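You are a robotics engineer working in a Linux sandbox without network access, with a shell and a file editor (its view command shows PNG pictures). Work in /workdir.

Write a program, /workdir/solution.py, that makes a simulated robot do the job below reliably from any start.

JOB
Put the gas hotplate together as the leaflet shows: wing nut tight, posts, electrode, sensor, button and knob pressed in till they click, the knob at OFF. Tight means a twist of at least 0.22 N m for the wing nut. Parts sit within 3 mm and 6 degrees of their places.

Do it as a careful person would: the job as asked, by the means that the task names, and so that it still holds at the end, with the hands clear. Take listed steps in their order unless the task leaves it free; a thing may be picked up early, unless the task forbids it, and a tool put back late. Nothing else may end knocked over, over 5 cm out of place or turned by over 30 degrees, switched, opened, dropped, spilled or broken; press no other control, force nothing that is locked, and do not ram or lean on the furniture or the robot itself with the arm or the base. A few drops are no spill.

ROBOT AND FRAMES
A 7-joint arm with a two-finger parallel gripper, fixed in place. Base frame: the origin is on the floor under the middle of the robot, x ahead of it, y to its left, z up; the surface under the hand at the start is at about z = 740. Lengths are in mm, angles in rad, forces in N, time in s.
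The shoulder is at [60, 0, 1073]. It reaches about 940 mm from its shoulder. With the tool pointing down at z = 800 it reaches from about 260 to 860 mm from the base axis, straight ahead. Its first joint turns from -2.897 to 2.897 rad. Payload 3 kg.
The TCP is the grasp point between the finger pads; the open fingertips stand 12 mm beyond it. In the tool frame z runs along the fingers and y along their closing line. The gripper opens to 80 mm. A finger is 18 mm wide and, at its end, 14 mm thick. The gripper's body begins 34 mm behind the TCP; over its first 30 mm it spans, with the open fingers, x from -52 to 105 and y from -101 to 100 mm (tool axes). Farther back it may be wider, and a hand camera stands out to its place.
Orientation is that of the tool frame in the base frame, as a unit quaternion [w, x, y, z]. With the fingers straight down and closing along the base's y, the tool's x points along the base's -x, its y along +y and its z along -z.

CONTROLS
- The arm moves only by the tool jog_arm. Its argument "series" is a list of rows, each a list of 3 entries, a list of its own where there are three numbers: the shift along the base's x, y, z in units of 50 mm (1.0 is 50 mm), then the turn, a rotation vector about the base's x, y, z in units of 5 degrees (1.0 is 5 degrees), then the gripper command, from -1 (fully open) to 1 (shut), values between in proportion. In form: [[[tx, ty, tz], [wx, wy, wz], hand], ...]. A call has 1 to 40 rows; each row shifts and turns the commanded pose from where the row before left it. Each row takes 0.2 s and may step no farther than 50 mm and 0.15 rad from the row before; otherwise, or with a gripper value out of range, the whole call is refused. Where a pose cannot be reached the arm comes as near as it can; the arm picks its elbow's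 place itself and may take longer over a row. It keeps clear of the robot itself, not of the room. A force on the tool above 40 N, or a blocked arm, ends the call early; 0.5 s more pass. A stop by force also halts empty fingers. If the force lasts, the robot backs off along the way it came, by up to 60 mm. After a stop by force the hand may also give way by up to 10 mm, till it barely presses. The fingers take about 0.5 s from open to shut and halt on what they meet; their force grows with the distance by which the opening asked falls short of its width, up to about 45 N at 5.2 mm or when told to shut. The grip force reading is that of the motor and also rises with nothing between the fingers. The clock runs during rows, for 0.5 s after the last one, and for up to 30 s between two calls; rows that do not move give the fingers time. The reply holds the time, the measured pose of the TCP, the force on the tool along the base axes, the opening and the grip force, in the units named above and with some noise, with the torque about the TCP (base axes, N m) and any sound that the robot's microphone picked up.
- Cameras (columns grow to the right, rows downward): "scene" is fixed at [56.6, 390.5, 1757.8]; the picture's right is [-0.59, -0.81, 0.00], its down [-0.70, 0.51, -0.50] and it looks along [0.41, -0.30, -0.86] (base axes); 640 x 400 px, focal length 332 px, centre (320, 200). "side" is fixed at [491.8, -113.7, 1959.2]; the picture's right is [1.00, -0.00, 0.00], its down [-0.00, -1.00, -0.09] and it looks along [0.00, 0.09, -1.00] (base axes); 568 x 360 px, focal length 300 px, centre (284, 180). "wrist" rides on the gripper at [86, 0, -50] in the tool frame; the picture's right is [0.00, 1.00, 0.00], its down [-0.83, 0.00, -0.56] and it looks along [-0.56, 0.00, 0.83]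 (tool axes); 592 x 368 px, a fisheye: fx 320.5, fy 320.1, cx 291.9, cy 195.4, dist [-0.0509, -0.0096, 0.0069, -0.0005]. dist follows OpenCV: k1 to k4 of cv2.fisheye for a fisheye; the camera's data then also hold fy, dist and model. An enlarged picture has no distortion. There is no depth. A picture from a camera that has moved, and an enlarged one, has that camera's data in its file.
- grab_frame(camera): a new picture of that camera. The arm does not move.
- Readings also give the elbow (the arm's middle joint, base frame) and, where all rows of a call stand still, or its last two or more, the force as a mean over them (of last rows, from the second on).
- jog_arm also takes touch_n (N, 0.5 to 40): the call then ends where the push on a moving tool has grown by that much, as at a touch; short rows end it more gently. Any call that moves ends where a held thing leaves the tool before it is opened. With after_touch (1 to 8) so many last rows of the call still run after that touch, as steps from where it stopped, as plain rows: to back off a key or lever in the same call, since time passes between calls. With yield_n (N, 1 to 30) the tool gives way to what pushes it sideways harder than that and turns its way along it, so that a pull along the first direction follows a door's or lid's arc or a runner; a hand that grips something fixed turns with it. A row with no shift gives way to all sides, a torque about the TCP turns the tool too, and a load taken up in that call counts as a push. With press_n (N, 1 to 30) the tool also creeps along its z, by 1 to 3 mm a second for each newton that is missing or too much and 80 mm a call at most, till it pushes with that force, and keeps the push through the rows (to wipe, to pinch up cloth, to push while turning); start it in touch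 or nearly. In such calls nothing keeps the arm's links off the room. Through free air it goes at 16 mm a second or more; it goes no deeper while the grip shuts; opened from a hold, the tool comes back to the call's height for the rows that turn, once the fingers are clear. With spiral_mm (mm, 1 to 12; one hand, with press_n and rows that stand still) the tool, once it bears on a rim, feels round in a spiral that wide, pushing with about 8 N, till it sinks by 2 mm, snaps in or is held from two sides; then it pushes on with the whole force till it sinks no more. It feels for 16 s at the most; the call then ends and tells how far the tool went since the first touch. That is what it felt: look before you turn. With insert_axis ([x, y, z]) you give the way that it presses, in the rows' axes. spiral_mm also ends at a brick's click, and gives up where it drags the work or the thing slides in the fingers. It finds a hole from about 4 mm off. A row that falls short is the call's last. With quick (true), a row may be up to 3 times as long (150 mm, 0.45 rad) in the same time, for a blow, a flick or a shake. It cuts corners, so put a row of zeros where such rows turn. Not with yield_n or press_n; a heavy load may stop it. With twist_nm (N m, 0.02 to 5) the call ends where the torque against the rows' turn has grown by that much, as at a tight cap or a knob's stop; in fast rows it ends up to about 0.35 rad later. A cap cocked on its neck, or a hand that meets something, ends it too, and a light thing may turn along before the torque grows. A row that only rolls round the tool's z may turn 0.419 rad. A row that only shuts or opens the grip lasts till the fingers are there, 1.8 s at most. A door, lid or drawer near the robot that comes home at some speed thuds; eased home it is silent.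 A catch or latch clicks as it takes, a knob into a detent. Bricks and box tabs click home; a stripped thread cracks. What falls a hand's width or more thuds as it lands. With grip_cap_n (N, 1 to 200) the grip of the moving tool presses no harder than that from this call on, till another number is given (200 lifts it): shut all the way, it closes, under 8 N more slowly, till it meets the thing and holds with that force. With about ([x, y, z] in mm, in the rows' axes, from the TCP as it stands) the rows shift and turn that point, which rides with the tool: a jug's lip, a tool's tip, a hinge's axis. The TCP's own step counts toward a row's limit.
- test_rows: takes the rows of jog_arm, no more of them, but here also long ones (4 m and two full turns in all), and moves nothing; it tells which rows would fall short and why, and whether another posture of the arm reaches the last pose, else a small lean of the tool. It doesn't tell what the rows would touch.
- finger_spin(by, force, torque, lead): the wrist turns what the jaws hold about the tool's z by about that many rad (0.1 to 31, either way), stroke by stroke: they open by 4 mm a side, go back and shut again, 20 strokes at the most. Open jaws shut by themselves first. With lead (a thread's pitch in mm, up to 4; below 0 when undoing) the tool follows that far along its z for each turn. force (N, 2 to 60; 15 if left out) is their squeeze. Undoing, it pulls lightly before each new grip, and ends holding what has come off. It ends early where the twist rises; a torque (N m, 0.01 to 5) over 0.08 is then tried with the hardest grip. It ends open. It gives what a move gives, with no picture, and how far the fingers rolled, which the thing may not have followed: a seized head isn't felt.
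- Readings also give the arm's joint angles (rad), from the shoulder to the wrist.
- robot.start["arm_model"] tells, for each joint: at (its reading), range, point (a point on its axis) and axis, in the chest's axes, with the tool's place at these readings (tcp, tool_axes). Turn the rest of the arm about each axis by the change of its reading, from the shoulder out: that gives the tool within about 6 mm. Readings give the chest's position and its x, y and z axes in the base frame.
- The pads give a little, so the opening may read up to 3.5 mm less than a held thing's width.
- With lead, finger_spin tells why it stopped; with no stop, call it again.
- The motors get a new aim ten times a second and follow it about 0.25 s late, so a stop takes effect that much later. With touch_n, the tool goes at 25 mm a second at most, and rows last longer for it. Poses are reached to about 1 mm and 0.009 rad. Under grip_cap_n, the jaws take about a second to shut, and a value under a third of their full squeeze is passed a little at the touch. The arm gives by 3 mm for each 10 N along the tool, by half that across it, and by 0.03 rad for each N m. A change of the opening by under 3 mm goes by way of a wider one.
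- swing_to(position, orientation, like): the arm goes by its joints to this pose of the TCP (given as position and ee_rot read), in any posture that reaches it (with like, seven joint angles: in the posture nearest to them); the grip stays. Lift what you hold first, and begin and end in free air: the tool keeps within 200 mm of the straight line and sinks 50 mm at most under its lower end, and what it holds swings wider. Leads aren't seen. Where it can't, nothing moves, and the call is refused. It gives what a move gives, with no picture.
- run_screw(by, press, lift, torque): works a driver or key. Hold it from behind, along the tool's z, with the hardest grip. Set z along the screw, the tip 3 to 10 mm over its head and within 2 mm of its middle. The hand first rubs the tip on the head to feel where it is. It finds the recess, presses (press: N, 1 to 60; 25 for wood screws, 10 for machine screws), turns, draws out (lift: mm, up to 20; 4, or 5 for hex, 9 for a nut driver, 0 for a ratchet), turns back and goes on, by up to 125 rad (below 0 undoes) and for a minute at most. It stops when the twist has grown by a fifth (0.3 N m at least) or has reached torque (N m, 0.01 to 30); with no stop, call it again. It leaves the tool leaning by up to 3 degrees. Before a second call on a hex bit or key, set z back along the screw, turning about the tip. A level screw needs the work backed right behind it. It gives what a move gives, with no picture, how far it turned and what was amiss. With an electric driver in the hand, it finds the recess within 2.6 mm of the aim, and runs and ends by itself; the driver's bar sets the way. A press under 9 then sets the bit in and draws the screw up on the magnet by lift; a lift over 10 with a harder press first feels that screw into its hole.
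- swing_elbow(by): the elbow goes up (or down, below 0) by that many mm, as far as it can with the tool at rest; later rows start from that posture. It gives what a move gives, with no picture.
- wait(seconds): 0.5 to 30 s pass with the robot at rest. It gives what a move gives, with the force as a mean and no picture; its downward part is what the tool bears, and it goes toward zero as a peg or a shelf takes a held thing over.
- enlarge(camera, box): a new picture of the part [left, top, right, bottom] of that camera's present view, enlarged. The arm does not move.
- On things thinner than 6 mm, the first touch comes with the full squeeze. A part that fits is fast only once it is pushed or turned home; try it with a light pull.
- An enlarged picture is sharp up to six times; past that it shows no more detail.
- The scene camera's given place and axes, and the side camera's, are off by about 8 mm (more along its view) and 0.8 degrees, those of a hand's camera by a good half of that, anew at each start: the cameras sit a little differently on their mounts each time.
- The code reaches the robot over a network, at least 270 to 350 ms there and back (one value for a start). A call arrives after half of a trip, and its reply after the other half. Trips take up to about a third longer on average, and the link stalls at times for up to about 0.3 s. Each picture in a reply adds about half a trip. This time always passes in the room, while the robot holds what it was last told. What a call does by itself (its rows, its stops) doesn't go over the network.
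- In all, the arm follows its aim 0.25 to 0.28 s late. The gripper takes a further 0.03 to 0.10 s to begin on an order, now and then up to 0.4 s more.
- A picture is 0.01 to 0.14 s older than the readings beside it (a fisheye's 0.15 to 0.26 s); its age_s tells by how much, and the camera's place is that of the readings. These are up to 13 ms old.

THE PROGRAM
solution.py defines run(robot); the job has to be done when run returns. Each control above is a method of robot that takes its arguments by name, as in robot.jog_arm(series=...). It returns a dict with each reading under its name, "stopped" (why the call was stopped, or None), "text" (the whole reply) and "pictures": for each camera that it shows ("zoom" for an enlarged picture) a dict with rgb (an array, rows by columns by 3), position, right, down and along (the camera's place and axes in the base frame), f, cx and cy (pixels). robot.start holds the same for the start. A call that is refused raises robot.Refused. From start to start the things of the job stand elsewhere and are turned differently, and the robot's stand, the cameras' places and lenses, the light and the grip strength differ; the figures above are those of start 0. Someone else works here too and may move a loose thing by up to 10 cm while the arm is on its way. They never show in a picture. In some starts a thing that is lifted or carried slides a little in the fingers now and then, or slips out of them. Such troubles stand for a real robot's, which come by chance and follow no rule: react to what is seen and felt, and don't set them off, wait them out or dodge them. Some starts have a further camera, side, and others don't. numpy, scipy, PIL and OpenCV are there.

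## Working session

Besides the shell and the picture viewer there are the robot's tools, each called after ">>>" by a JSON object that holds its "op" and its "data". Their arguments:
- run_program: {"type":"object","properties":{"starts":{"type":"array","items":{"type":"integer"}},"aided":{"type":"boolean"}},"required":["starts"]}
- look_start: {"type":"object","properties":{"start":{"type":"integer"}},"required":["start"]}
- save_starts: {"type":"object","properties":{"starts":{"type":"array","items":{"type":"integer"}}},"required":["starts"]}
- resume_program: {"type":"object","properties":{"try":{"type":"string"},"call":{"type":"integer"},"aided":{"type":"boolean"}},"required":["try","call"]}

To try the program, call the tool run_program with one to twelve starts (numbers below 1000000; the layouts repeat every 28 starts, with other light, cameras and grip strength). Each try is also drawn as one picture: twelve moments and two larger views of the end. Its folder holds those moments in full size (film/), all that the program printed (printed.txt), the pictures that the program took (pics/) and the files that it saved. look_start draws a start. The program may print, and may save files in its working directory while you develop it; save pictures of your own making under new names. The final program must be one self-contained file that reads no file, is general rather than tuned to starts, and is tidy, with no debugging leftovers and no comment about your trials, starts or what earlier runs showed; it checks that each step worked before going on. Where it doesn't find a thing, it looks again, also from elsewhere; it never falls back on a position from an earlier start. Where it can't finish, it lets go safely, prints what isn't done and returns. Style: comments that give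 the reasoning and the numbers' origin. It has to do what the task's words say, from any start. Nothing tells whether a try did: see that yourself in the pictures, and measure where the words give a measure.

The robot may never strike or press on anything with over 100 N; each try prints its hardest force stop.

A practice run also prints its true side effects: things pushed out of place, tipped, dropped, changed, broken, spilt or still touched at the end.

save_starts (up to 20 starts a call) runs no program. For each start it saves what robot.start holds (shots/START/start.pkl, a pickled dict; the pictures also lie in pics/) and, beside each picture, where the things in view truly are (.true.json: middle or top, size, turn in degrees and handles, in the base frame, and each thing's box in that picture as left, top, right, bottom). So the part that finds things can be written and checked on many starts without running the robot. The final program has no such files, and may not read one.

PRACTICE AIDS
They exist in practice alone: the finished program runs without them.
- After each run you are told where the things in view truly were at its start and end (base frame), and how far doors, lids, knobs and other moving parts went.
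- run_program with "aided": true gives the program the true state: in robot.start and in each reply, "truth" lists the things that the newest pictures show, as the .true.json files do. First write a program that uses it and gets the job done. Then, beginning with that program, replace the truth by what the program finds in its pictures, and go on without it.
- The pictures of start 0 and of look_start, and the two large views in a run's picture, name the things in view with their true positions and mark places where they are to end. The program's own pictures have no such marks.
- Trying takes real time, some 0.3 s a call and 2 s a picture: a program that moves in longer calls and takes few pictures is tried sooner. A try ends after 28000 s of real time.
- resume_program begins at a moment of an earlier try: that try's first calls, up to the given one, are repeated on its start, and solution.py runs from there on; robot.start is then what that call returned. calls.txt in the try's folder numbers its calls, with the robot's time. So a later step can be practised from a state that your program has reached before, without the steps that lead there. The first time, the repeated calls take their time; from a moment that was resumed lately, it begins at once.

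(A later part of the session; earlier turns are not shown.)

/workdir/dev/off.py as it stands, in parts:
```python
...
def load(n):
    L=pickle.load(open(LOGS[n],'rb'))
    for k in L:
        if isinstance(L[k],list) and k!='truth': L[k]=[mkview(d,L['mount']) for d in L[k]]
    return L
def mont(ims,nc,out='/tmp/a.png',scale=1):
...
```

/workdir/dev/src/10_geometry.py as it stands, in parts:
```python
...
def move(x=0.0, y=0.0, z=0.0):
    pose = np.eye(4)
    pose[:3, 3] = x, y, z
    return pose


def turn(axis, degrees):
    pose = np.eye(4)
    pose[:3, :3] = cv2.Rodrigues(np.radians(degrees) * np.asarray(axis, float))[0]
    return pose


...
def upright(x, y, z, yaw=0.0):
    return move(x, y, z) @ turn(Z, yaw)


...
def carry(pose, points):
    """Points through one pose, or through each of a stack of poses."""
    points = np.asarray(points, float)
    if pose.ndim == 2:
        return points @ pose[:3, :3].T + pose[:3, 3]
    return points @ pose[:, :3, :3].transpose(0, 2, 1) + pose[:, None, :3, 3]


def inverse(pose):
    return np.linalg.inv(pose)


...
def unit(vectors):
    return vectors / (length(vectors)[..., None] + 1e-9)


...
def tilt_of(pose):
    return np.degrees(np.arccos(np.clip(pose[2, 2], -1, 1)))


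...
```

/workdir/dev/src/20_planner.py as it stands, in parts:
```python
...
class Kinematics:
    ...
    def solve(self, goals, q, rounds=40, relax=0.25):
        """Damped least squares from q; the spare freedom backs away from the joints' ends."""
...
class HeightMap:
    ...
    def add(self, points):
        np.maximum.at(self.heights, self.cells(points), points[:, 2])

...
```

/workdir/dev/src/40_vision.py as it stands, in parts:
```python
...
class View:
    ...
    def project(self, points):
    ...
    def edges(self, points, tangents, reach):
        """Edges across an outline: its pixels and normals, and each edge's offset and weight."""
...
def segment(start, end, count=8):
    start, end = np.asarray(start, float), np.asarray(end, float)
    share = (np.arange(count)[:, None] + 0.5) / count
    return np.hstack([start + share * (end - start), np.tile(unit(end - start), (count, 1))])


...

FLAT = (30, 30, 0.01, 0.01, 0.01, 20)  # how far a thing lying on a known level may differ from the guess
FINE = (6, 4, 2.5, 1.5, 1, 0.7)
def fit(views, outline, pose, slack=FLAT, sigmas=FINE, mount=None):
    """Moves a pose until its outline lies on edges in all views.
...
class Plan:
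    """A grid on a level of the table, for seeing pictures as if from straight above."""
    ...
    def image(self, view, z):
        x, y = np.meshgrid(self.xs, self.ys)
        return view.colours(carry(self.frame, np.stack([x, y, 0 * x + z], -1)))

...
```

View /tmp/a.png

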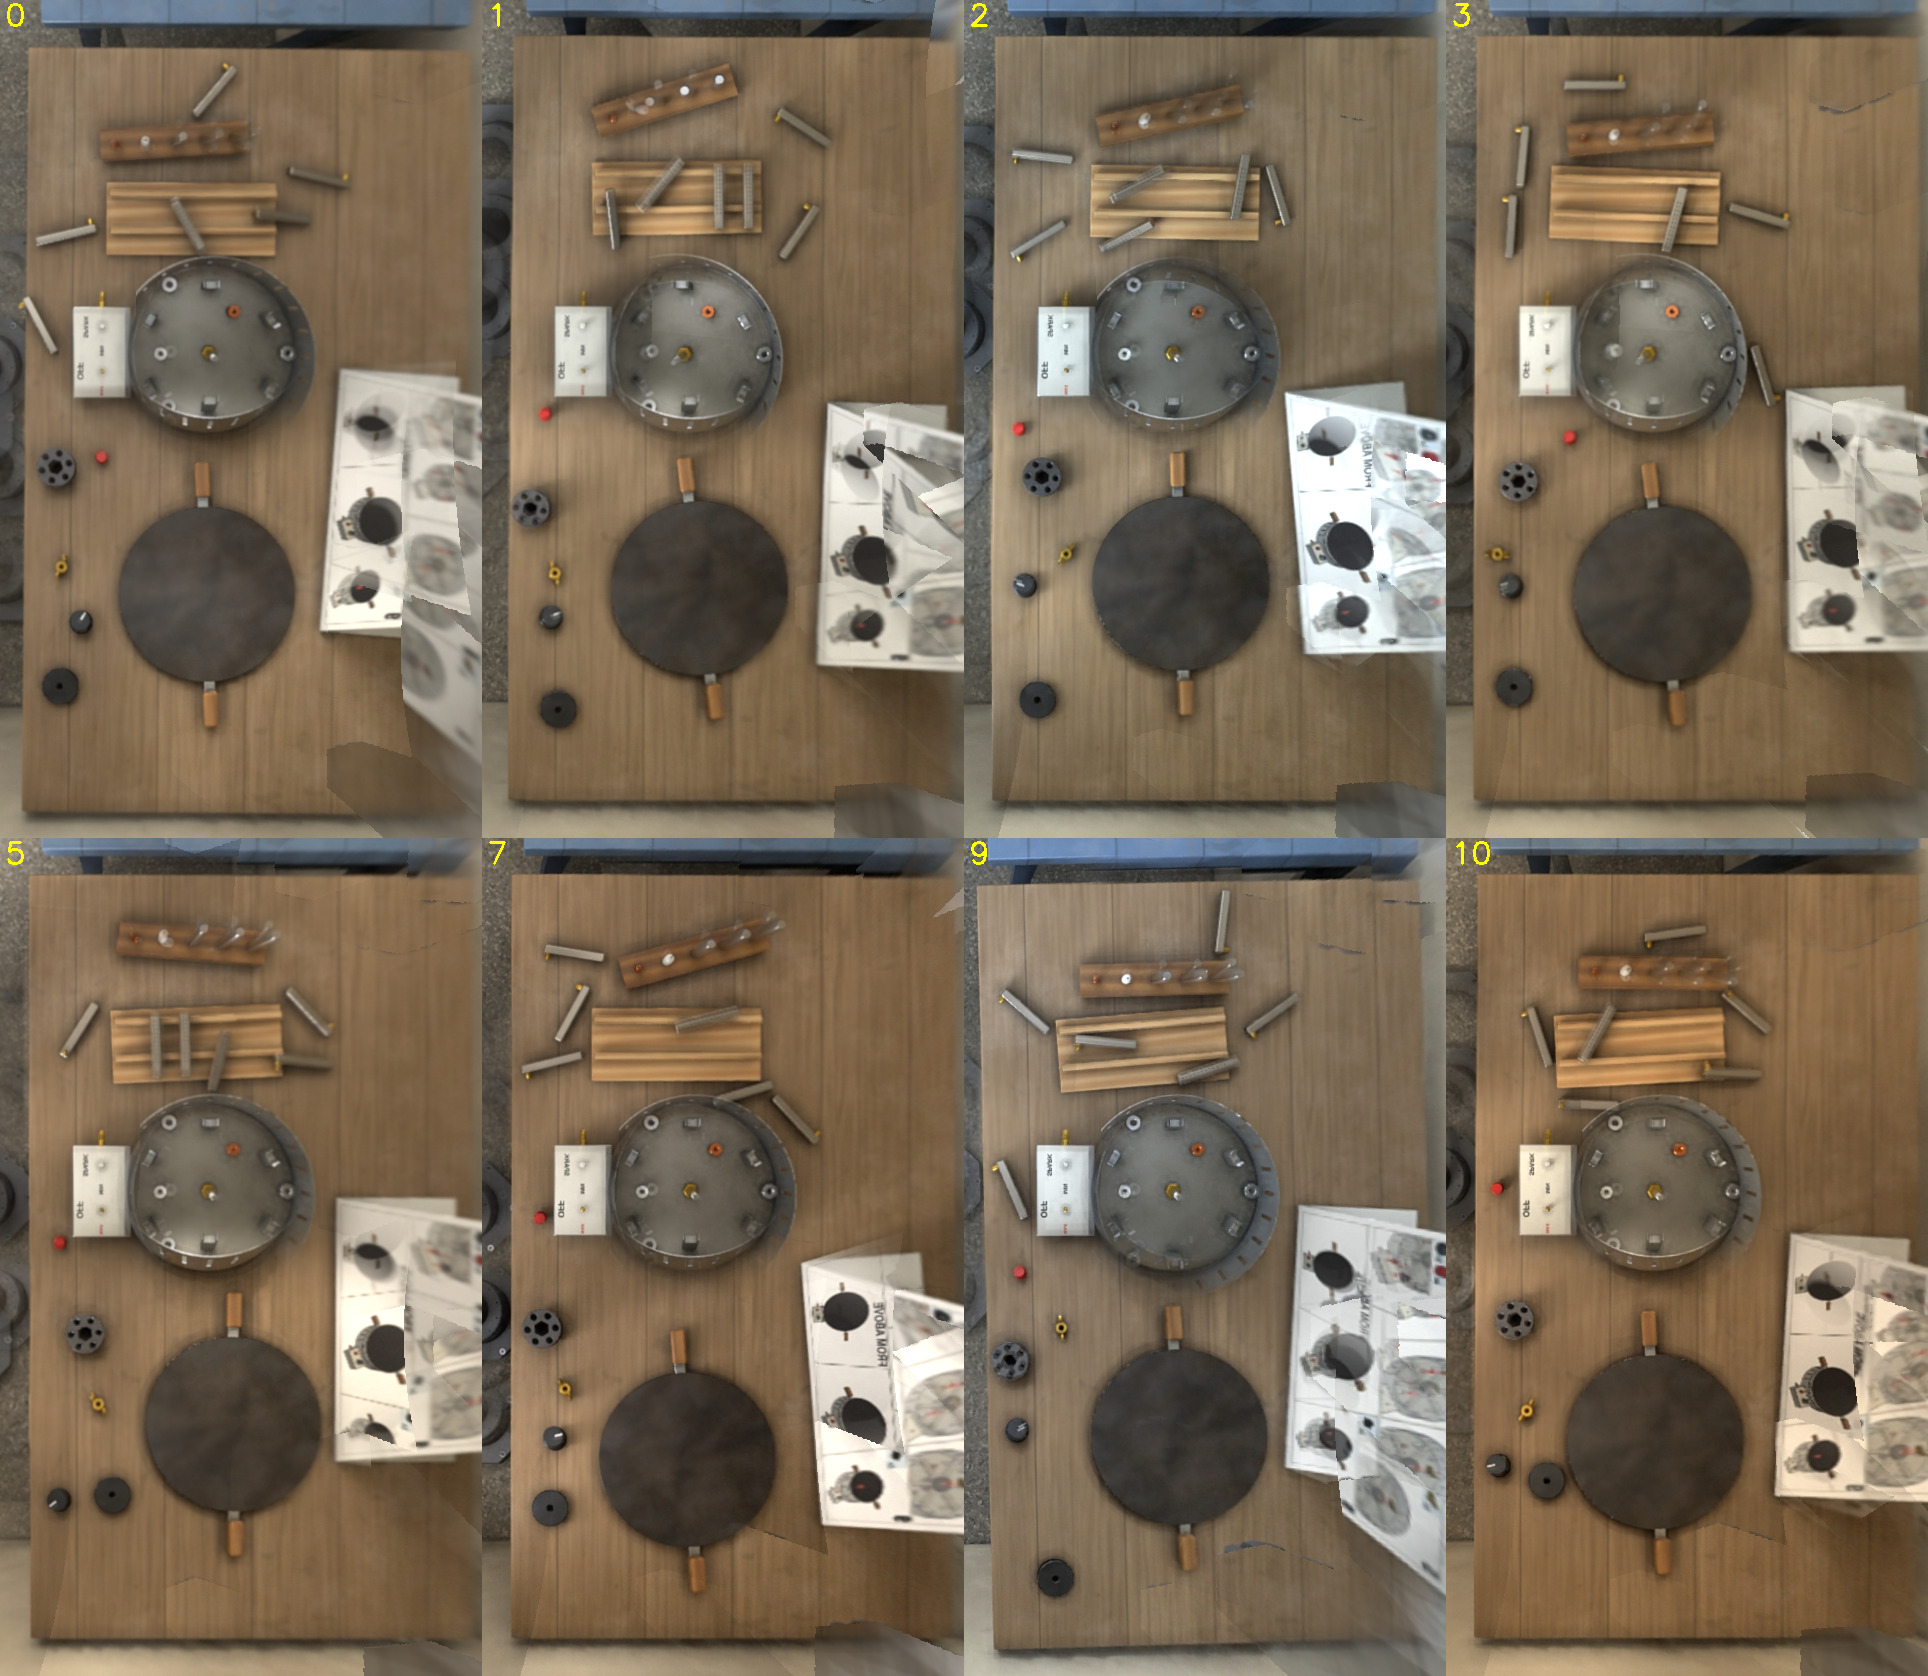

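```bash
cd /workdir; python3 - <<'E'
p='dev/src/40_vision.py'; s=open(p).read()
s=s.replace('''FLAT = (30''','''def box_edges(eye, low, high, rounding, creases=False, spacing=6.0):
    """The silhouette of a box with rounded edges; with creases, also the edges between lit faces."""
    centre, core = np.add(low, high) / 2, np.subtract(high, low) / 2 - rounding
    axes, lines = np.eye(3), []
    for k in range(3):
        i, j = (k + 1) % 3, (k + 2) % 3
        for a, b in ((1, 1), (1, -1), (-1, 1), (-1, -1)):
            first, second = a * axes[i], b * axes[j]
            middle = centre + first * core[i] + second * core[j]
            u, v = (eye - middle) @ first, (eye - middle) @ second
            if u * v < 0 or (creases and u > 0):
                middle = middle + rounding * unit(abs(v) * first + abs(u) * second if u * v < 0 else first + second)
                count = int(np.clip(2 * core[k] / spacing, 4, 30))
                lines.append(segment(middle - core[k] * axes[k], middle + core[k] * axes[k], count))
    return np.vstack(lines)


def behind_box(eye, points, low, high):
    """Which points does a box hide from the eye?"""
    with np.errstate(divide="ignore", invalid="ignore"):
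        hits = (np.array([low, high])[:, None] - points) / (eye - points)
    return np.maximum(hits.min(0).max(1), 0) < np.minimum(hits.max(0).min(1), 1)


FLAT = (30''')
open(p,'w').write(s)
E
cat >> dev/off.py <<'E'
def fit_shape(inst,make,par,slack=FLAT,sigmas=(4,3,2,1.5,1,1,.7,.7),free=None):
    """inst: list of [views,pose]; make(par)->outline"""
    par=dict(par); keys=free or list(par)
    for sg in sigmas:
        H=np.eye(len(keys))*.3; g=np.zeros(len(keys)); sup=[]
        for it in inst:
            it[1],s=fit(it[0],make(par),it[1],slack,(sg,sg)); sup.append(s)
            for v in it[0]:
                e=carry(inverse(it[1]),v.pose[:3,3]); m=make(par)(e); P=carry(it[1],m[:,:3])
                px,n,off,w,seen=v.edges(P,m[:,3:]@it[1][:3,:3].T,np.ceil(2.5*sg+1)); J=[]
                for k in keys:
                    m2=make({**par,k:par[k]+.01})(e)
                    J.append(((v.project(carry(it[1],m2[:,:3]))[seen]-px)*n).sum(1)*100 if len(m2)==len(m) else 0*n[:,0])
                J=np.array(J).T; near=w*np.exp(-.5*(off/sg)**2); M=near.sum(1); t=(near*off).sum(1)/(M+1e-9); W=M/(M+.15)
                H+=(J.T*W)@J; g+=(J.T*W)@t
        for k,d in zip(keys,np.linalg.solve(H,g)): par[k]+=d
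    print({k:round(float(x),2) for k,x in par.items()},np.round(sup,2).tolist()); return par
def close(L,name): return [(k,L[k],[t for t in L['truth'] if tuple(t['centre'])==k[2]][0]) for k in L if isinstance(k,tuple) and name in k[1]]
E
cat > /tmp/t.py <<'E'
exec(open('/workdir/dev/off.py').read())
inst=[];up=[]
for n in (0,1,3,5):
    L=load(n)
    for k,V,t in close(L,'arm'):
        if len(V)==2 and t['tilt']==0: inst.append([V,upright(*t['centre'][:2],768,t['yaw'])])
mk=lambda p:(lambda e:box_edges(e,(-p['l'],-p['w'],-p['h']),(p['l'],p['w'],p['h']),p['r']))
fit_shape(inst,mk,dict(l=49,w=7,h=6,r=1.8),(3,3,1,1,1,3),(6,4,3,2,1.5,1,1,1))
ims=[]
for V,T in inst[:4]:
    print(T[2,3],tilt_of(T))
    ims.append(Plan(T,(-55,55),(-12,12),.08).image(V[0],6)[0])
L=load(3); k,V,t=close(L,'arm')[0]
for sg in (1,-1):
    T,s=fit(V,mk(dict(l=49,w=7,h=6,r=1.8)),upright(*t['centre'],t['yaw'])@move(y=-5.5*sg)@turn(X,90*sg),(5,5,5,1,1,3),(12,8,6,4,2,1)); print(s)
ims.append(Plan(T@turn(X,90),(-55,55),(-22,22),.08).image(V[1],0)[0])
mont(ims,1)
E
python3 /tmp/t.py
```

```text
{'l': 48.13, 'w': 5.27, 'h': 6.82, 'r': -1.43} [0.6, 0.58, 0.5, 0.5, 0.51, 0.56, 0.55]
765.5411218352137 3.4836929198565985
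765.4950293650289 1.6231302608466789
769.2350925409576 4.985451406976528
765.6680920442412 4.219206520731905
0.44106529894990465
0.3210307167870005
```

View /tmp/a.png

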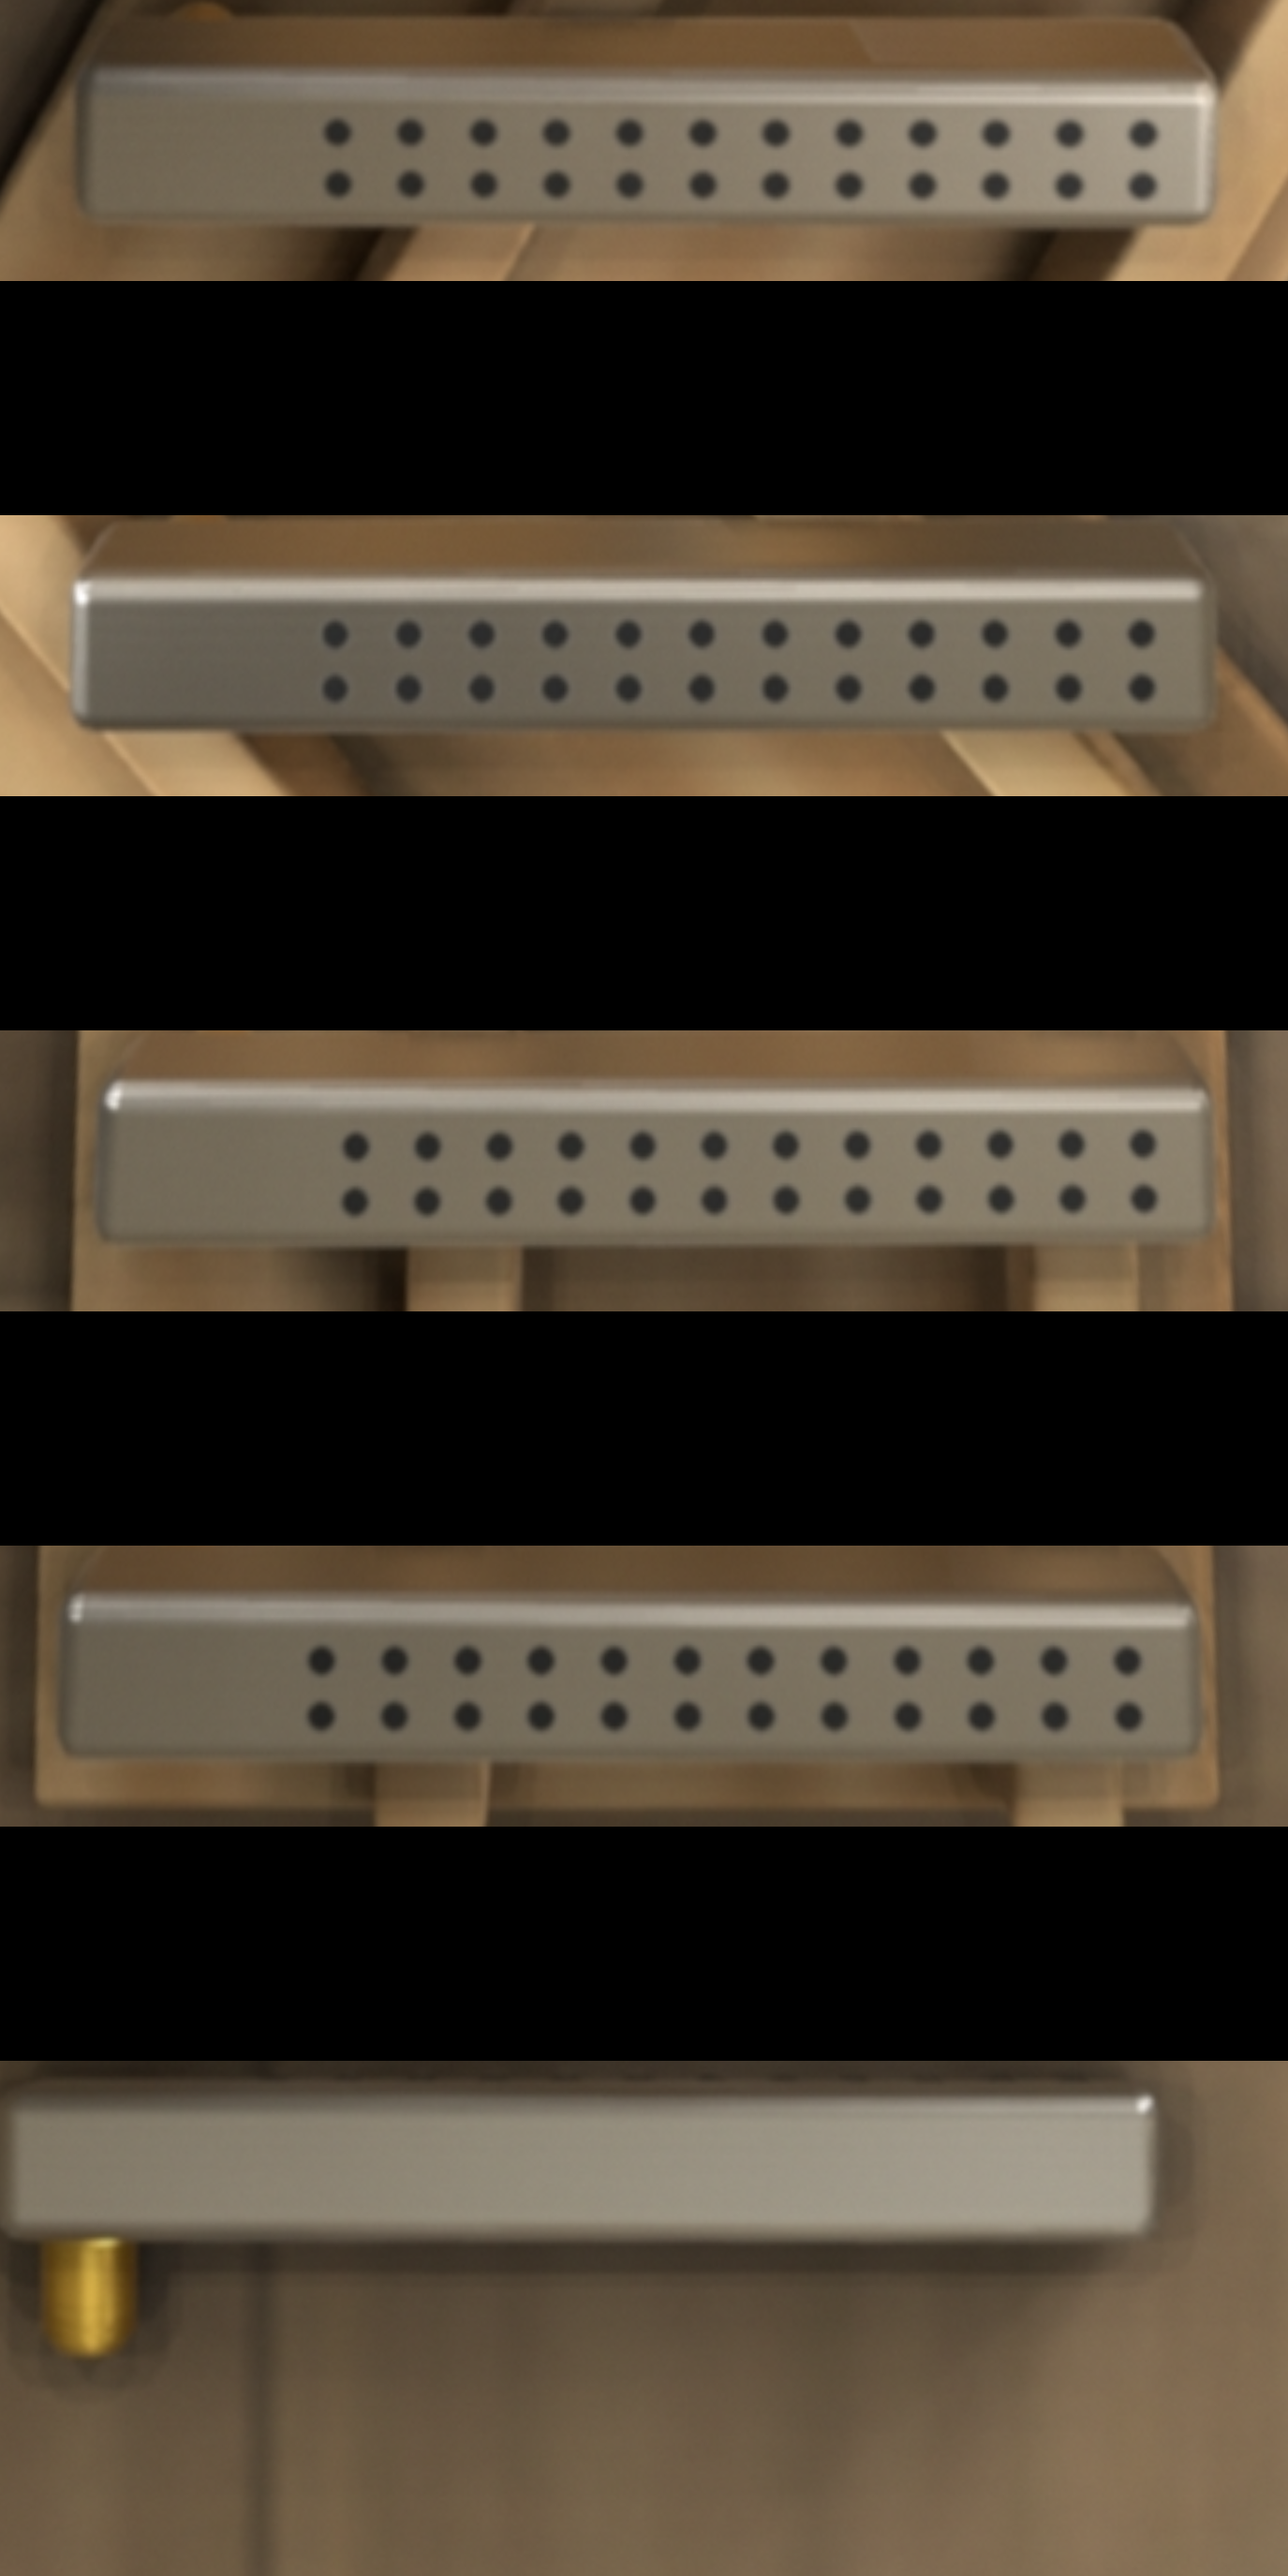

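```bash
cd /workdir; ls; ls dev dev/src; cat dev/build.sh; cat dev/src/10_geometry.py
```

```text
dev
pics
runs
shots
solution.py
start0
dev:
base0.py
base1.py
build.sh
d1.py
e1.py
e2.py
e3.py
e4.py
e5.py
e6.py
e7.py
ehead.py
head.py
last.sh
mont.py
off.py
pics.sh
src
v0.py

dev/src:
10_geometry.py
20_planner.py
30_hand.py
40_vision.py
50_drum.py
#!/bin/bash
cd /workdir; cat dev/src/*.py $@ > solution.py; python3 -m pyflakes solution.py 2>/dev/null; python3 -c "import ast;ast.parse(open('solution.py').read())"
import cv2
import numpy as np
from scipy import ndimage
from scipy.spatial.transform import Rotation

X, Y, Z = np.eye(3)
TABLE = 740.0  # height of the work surface, as the task gives it


class Trouble(Exception):
    """A step did not work; its caller looks again and retries, or gives up."""


# ---------------------------------------------------------------- geometry
# Poses are 4 x 4 matrices in mm; angles are in degrees unless said otherwise.

def move(x=0.0, y=0.0, z=0.0):
    pose = np.eye(4)
    pose[:3, 3] = x, y, z
    return pose


def turn(axis, degrees):
    pose = np.eye(4)
    pose[:3, :3] = cv2.Rodrigues(np.radians(degrees) * np.asarray(axis, float))[0]
    return pose


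def twist(six):
    """The pose of a shift (mm) and a rotation vector (degrees)."""
    return move(*six[:3]) @ turn(six[3:6], 1.0)


def upright(x, y, z, yaw=0.0):
    return move(x, y, z) @ turn(Z, yaw)


def pointing_down(yaw=0.0, pitch=0.0, roll=0.0):
    """Tool orientation; at yaw 0 the camera is on the -x side, and pitch raises it."""
    return turn(Z, yaw) @ turn(Y, pitch) @ turn(X, roll) @ np.diag([-1.0, 1.0, -1.0, 1.0])


def carry(pose, points):
    """Points through one pose, or through each of a stack of poses."""
    points = np.asarray(points, float)
    if pose.ndim == 2:
        return points @ pose[:3, :3].T + pose[:3, 3]
    return points @ pose[:, :3, :3].transpose(0, 2, 1) + pose[:, None, :3, 3]


def inverse(pose):
    return np.linalg.inv(pose)


def length(vectors):
    return np.linalg.norm(vectors, axis=-1)


def unit(vectors):
    return vectors / (length(vectors)[..., None] + 1e-9)


def yaw_of(pose):
    return np.degrees(np.arctan2(pose[1, 0], pose[0, 0]))


def tilt_of(pose):
    return np.degrees(np.arccos(np.clip(pose[2, 2], -1, 1)))


def wrapped(degrees, period=360):
    return (degrees + period / 2) % period - period / 2


def difference(goal, pose):
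    """Shift (mm) and rotation vector (degrees), in base axes, from pose to goal."""
    spin = Rotation.from_matrix(goal[:3, :3] @ pose[:3, :3].T).as_rotvec()
    return goal[:3, 3] - pose[:3, 3], np.degrees(spin)


def shell(low, high, spacing):
    """Points on the faces of a box."""
    axes = [np.linspace(a, b, int(np.ceil((b - a) / spacing)) + 1) for a, b in zip(low, high)]
    faces = []
    for k in range(3):
        ends = [axis[[0, -1]] if j == k else axis for j, axis in enumerate(axes)]
        faces.append(np.stack(np.meshgrid(*ends), -1).reshape(-1, 3))
    return np.unique(np.concatenate(faces), axis=0)
```

```bash
cd /workdir; cat dev/src/20_planner.py dev/src/30_hand.py
```

```text
# ---------------------------------------------------------------- kinematics and clearance

class Kinematics:
    """Forward and inverse kinematics of the arm model, for many postures at once."""

    def __init__(self, start):
        model = start["arm_model"]
        chest = move(*start["chest position"])
        chest[:3, :3] = np.array(start["chest axes"]).T
        self.zero = np.array(model["at"])
        self.low, self.high = np.array(model["range"]).T
        self.points = carry(chest, model["point"])
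        self.axes = unit(np.array(model["axis"]) @ chest[:3, :3].T)
        tool = move(*model["tcp"])
        tool[:3, :3] = Rotation.from_matrix(np.array(model["tool_axes"]).T).as_matrix()
        self.tool = chest @ tool

    def forward(self, q):
        """Tool poses, and the point and the axis of each joint."""
        pose = np.tile(np.eye(4), (len(q), 1, 1))
        points, axes = [], []
        for point, axis, angle in zip(self.points, self.axes, (q - self.zero).T):
            points.append(pose[:, :3, :3] @ point + pose[:, :3, 3])
            axes.append(pose[:, :3, :3] @ axis)
            cross = np.cross(np.eye(3), axis)
            joint = np.tile(np.eye(4), (len(q), 1, 1))
            joint[:, :3, :3] += (np.sin(angle)[:, None, None] * cross
                                 + (1 - np.cos(angle))[:, None, None] * (cross @ cross))
            joint[:, :3, 3] = point - joint[:, :3, :3] @ point
            pose = pose @ joint
        return pose @ self.tool, np.stack(points, 1), np.stack(axes, 1)

    def jacobian(self, q):
        """Tool poses and Jacobians, with 300 mm weighed like one radian."""
        pose, points, axes = self.forward(q)
        linear = np.cross(axes, pose[:, None, :3, 3] - points) / 300
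        return pose, np.concatenate([linear, axes], 2).transpose(0, 2, 1)

    def solve(self, goals, q, rounds=40, relax=0.25):
        """Damped least squares from q; the spare freedom backs away from the joints' ends."""
        q = np.array(q, float)
        for k in range(rounds + 1):
            pose, jac = self.jacobian(q)
            spin = Rotation.from_matrix(goals[:, :3, :3] @ pose[:, :3, :3].transpose(0, 2, 1))
            error = np.hstack([(goals[:, :3, 3] - pose[:, :3, 3]) / 300, spin.as_rotvec()])
            if k == rounds:
                return q, length(error) < 0.004
            wish = 2 * (np.maximum(self.low + 0.6 - q, 0) - np.maximum(q - self.high + 0.6, 0))
            wish[:, 2] -= 0.4 * q[:, 2]  # keeps the elbow up
            wish *= relax if k < rounds - 6 else 0
            rest = error[..., None] - jac @ wish[..., None]
            square = jac @ jac.transpose(0, 2, 1) + 2e-3 * np.eye(6)
            step = wish + (jac.transpose(0, 2, 1) @ np.linalg.solve(square, rest))[..., 0]
            step *= np.minimum(1, 0.5 / (np.abs(step).max(1, keepdims=True) + 1e-9))
            q = np.clip(q + step, self.low, self.high)

    def strain(self, q):
        """Cost of a posture: near a joint's end, near a singular one, or with the elbow low."""
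        room = np.minimum(q - self.low, self.high - q).min(1)
        agility = np.linalg.svd(self.jacobian(q)[1], compute_uv=False)[:, -1]
        cost = 12 * np.maximum(0.45 - room, 0) + 20 * np.maximum(0.25 - agility, 0) + 0.5 * q[:, 2] ** 2
        return np.where((room > 0.08) & (agility > 0.07), cost, np.inf)

    def postures(self, goals):
        """The best of a few elbow-up postures for each pose, and its cost (inf: out of reach)."""
        offset = goals[:, :3, 3] - 200 * goals[:, :3, 2] - self.points[0]
        bearing = np.arctan2(offset[:, 1], offset[:, 0])
        yaw = np.arctan2(goals[:, 1, 0] * -1 - goals[:, 0, 1], goals[:, 1, 1] - goals[:, 0, 0])
        middle = (self.low[6] + self.high[6]) / 2
        seeds = []
        for swivel, extra in ((0, 0), (0.7, 0.7), (-0.7, -0.7)):
            q = np.tile([0, 0.2, swivel, 1.9, 0, 1.0, 0], (len(goals), 1))
            q[:, 0] = bearing - 0.8 * swivel
            q[:, 6] = middle + wrapped(bearing - yaw + extra - middle, 2 * np.pi)
            seeds.append(np.clip(q, self.low, self.high))
        q, solved = self.solve(np.tile(goals, (3, 1, 1)), np.concatenate(seeds))
        cost = np.where(solved, self.strain(q), np.inf).reshape(3, -1)
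        best, each = cost.argmin(0), np.arange(len(goals))
        return q.reshape(3, -1, 7)[best, each], cost[best, each]

    def links(self, q):
        """Centres of balls of 60 mm radius that cover the forearm and the wrist."""
        pose, points, axes = self.forward(q)
        elbow, wrist = points[:, 3], points[:, 5]
        balls = [elbow + t * (wrist - elbow) for t in (0, 0.35, 0.7, 1)]
        balls += [wrist + side * axes[:, 5] for side in (-70, 70)]
        balls += [pose[:, :3, 3] - back * pose[:, :3, 2] for back in (130, 200, 250)]
        return pose, np.stack(balls, 1)


# The gripper's body and its camera in the tool frame: the task's figures, with the
# corners found by touching the table at several leans.
PALM = np.concatenate([shell((-24, -97, -50), (24, 97, -35), 8),
                       shell((-32, -101, -100), (32, 101, -50), 12),
                       shell((-52, -25, -100), (-24, 25, -46), 10),
                       shell((32, -24, -100), (100, 24, -52), 8)])


def finger_points(opening):
    """Both fingers at this opening: 18 mm wide, 14 mm thick at the tip, 26 mm at the root."""
    points = shell((-9, 0, -34), (9, 14, 12), 4.6)
    points[:, 1] *= 1 + (12 - points[:, 2]) / 54
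    points[:, 1] += opening / 2
    return np.concatenate([points, points * [1, -1, 1]])


class HeightMap:
    """The highest thing over each 2 mm cell; hands come and go vertically, so that suffices."""
    CELL, CORNER, SIZE = 2.0, np.array([-300.0, -1200.0]), (800, 1200)

    def __init__(self):
        self.heights = np.full(self.SIZE, TABLE, np.float32)
        self.grown = {}

    def cells(self, points):
        index = np.rint((points[..., :2] - self.CORNER) / self.CELL).astype(np.int32)
        return np.clip(index[..., 0], 0, self.SIZE[0] - 1), np.clip(index[..., 1], 0, self.SIZE[1] - 1)

    def add(self, points):
        np.maximum.at(self.heights, self.cells(points), points[:, 2])

    def block(self, pose, low, high):
        self.add(carry(pose, shell(low, high, 1.4)))

    def disc(self, pose, radius, top, inner=0):
        points = shell((-radius, -radius, top), (radius, radius, top), 1.4)
        distance = length(points[:, :2])
        self.add(carry(pose, points[(distance <= radius) & (distance >= inner)]))

    def clears(self, points, aside, above):
        """For each set of points: are all that far beside and above everything?"""
        if aside not in self.grown:
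            size = 2 * int(round(aside / self.CELL)) + 1
            shape = cv2.MORPH_ELLIPSE if aside < 30 else cv2.MORPH_RECT
            self.grown[aside] = cv2.dilate(self.heights, cv2.getStructuringElement(shape, (size, size)))
        return (points[..., 2] - self.grown[aside][self.cells(points)]).min(-1) >= above

    def crowding(self, poses, opening):
        """Cost of the hand's nearness to things at each pose (inf: too near)."""
        fingers = carry(poses, finger_points(opening))
        cost = np.where(self.clears(fingers, 2, 0.8), 2.0 * ~self.clears(fingers, 4, 0.8), np.inf)
        free = np.isfinite(cost)
        if free.any():
            palm = carry(poses[free], PALM)
            extra = 3.0 * ~self.clears(palm, 10, 7) + 1.0 * ~self.clears(palm, 20, 7)
            cost[free] += np.where(self.clears(palm, 6, 3), extra, np.inf)
        return cost


# ---------------------------------------------------------------- motion

class Hand:
    """The robot's controls, with the pose that it was last told to take."""

    def __init__(self, robot):
        self.robot = robot
        self.kin = Kinematics(robot.start)
        self.opening = 80.0  # as commanded
        self.load = None  # points of the held thing in the tool frame
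        self.held_width = 0.0
        self.snapped = False
        self.note(robot.start)
        self.aim = self.pose

    def note(self, reply):
        w, x, y, z = reply["ee_rot"]
        self.pose = move(*reply["position"])
        self.pose[:3, :3] = Rotation.from_quat([x, y, z, w]).as_matrix()
        self.q = np.array(reply["joint angles"])
        self.width = reply["width"]
        self.force = np.array(reply.get("mean force", reply["wrist_force"]))
        self.snapped |= any(line.startswith("heard") and "snap" in line for line in reply["text"].split("\n"))
        if self.load is not None and self.width < self.held_width - 4:
            self.load = None
            self.aim = self.pose
            raise Trouble("the part slipped out of the fingers")
        return reply

    def rows(self, goals, step, settle):
        """Rows along straight lines through the goals: step mm and step / 6 degrees each at most."""
        rows, start, grip = [], self.aim, 1 - self.opening / 40
        for goal in goals:
            shift, spin = difference(goal, start)
            count = int(np.ceil(max(length(shift) / step, length(spin) / min(8, max(step / 6, 2)), 1e-6)))
            rows += [[(shift / count / 50).tolist(), (spin / count / 5).tolist(), grip]] * count
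            start = goal
        return rows + [[[0, 0, 0], [0, 0, 0], grip]] * settle

    def go(self, *goals, step=40, settle=0, **options):
        """Moves in straight lines; True if it got there without a stop."""
        rows = self.rows(goals, step, settle)
        for first in range(0, len(rows), 40):
            reply = self.note(self.robot.jog_arm(series=rows[first:first + 40], **options))
            short = "out of reach" in reply["text"] and length(difference(goals[-1], self.pose)[0]) > 3
            if reply["stopped"] or (short and first + 40 >= len(rows)):
                self.aim = self.pose
                return False
        self.aim = self.pose if "press_n" in options else goals[-1]
        return True

    def rise(self, height, **options):
        return self.go(move(z=height) @ self.aim, **options)

    def set_opening(self, opening, **options):
        self.opening = float(np.clip(opening, 0, 80))
        self.go(self.aim, settle=1, **options)

    def release(self, opening):
        self.load = None
        self.set_opening(opening)

    def path_is_free(self, world, start, end):
        """Is the straight line in joint space well clear, for the hand, its load and the arm?"""
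        count = int(np.abs(end - start).max() / 0.04) + 3
        poses, balls = self.kin.links(np.linspace(start, end, count))
        parts = [PALM[::3], finger_points(max(self.width, self.opening))[::5]]
        points = np.concatenate(parts + ([] if self.load is None else [self.load]))
        return world.clears(carry(poses, points), 20, 20).all() and world.clears(balls, 60, 70).all()

    def swing(self, goal, q):
        """One joint move, halved where swing_to's bounds (200 mm aside, 50 mm down) might bend it."""
        places = self.kin.forward(np.linspace(self.q, q, 9))[0][:, :3, 3]
        aside = length(places - np.linspace(places[0], places[-1], 9)).max()
        if aside > 150 or places[:, 2].min() < min(places[0, 2], places[-1, 2]) - 35:
            half = (self.q + q) / 2
            self.swing(self.kin.forward(half[None])[0][0], half)
            return self.swing(goal, q)
        x, y, z, w = Rotation.from_matrix(goal[:3, :3]).as_quat().tolist()
        try:
            reply = self.note(self.robot.swing_to(position=goal[:3, 3].tolist(), orientation=[w, x, y, z],
                                                  like=q.tolist()))
        except self.robot.Refused as refusal:
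            raise Trouble(f"the arm cannot swing there ({refusal})")
        self.aim = self.pose if reply["stopped"] else goal
        if reply["stopped"]:
            raise Trouble("the arm was stopped on its way")

    def travel(self, world, goal, q):
        """Goes up, across by the joints and down to goal, no higher than the things ask for."""
        ups = np.array([0, 30, 60, 100, 150, 210, 280])
        lifted = []
        for pose, posture in ((self.pose, self.q), (goal, q)):
            chain = [posture]
            for up in ups[1:]:
                higher, solved = self.kin.solve((move(z=up) @ pose)[None], chain[-1][None], 10, 0)
                if not solved[0]:
                    break
                chain.append(higher[0])
            lifted.append([(up, posture) for up, posture in zip(ups, chain)
                           if self.path_is_free(world, posture, posture)])
        routes = sorted(((a, b) for a in lifted[0] for b in lifted[1]), key=lambda r: r[0][0] + r[1][0])
        for (up, start), (over, end) in routes:
            if self.path_is_free(world, start, end):
                if up and not self.rise(up, step=25):
                    raise Trouble("the hand could not rise")
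                self.swing(move(z=over) @ goal, end)
                if over and not self.go(goal, step=25):
                    raise Trouble("the hand could not come down")
                return
        raise Trouble("there is no free way")

    def rate(self, world, poses, opening):
        """Postures and costs for working at these poses and coming down on them from above."""
        cost = world.crowding(poses, opening)
        q = np.zeros((len(poses), 7))
        free = np.isfinite(cost)
        if free.any():
            q[free], strain = self.kin.postures(poses[free])
            above, solved = self.kin.solve(move(z=70) @ poses[free], q[free], 10, 0)
            clear = world.clears(self.kin.links(q[free])[1], 60, 65)
            cost[free] += np.where(solved & clear, np.maximum(strain, self.kin.strain(above)), np.inf)
        return q, cost
```

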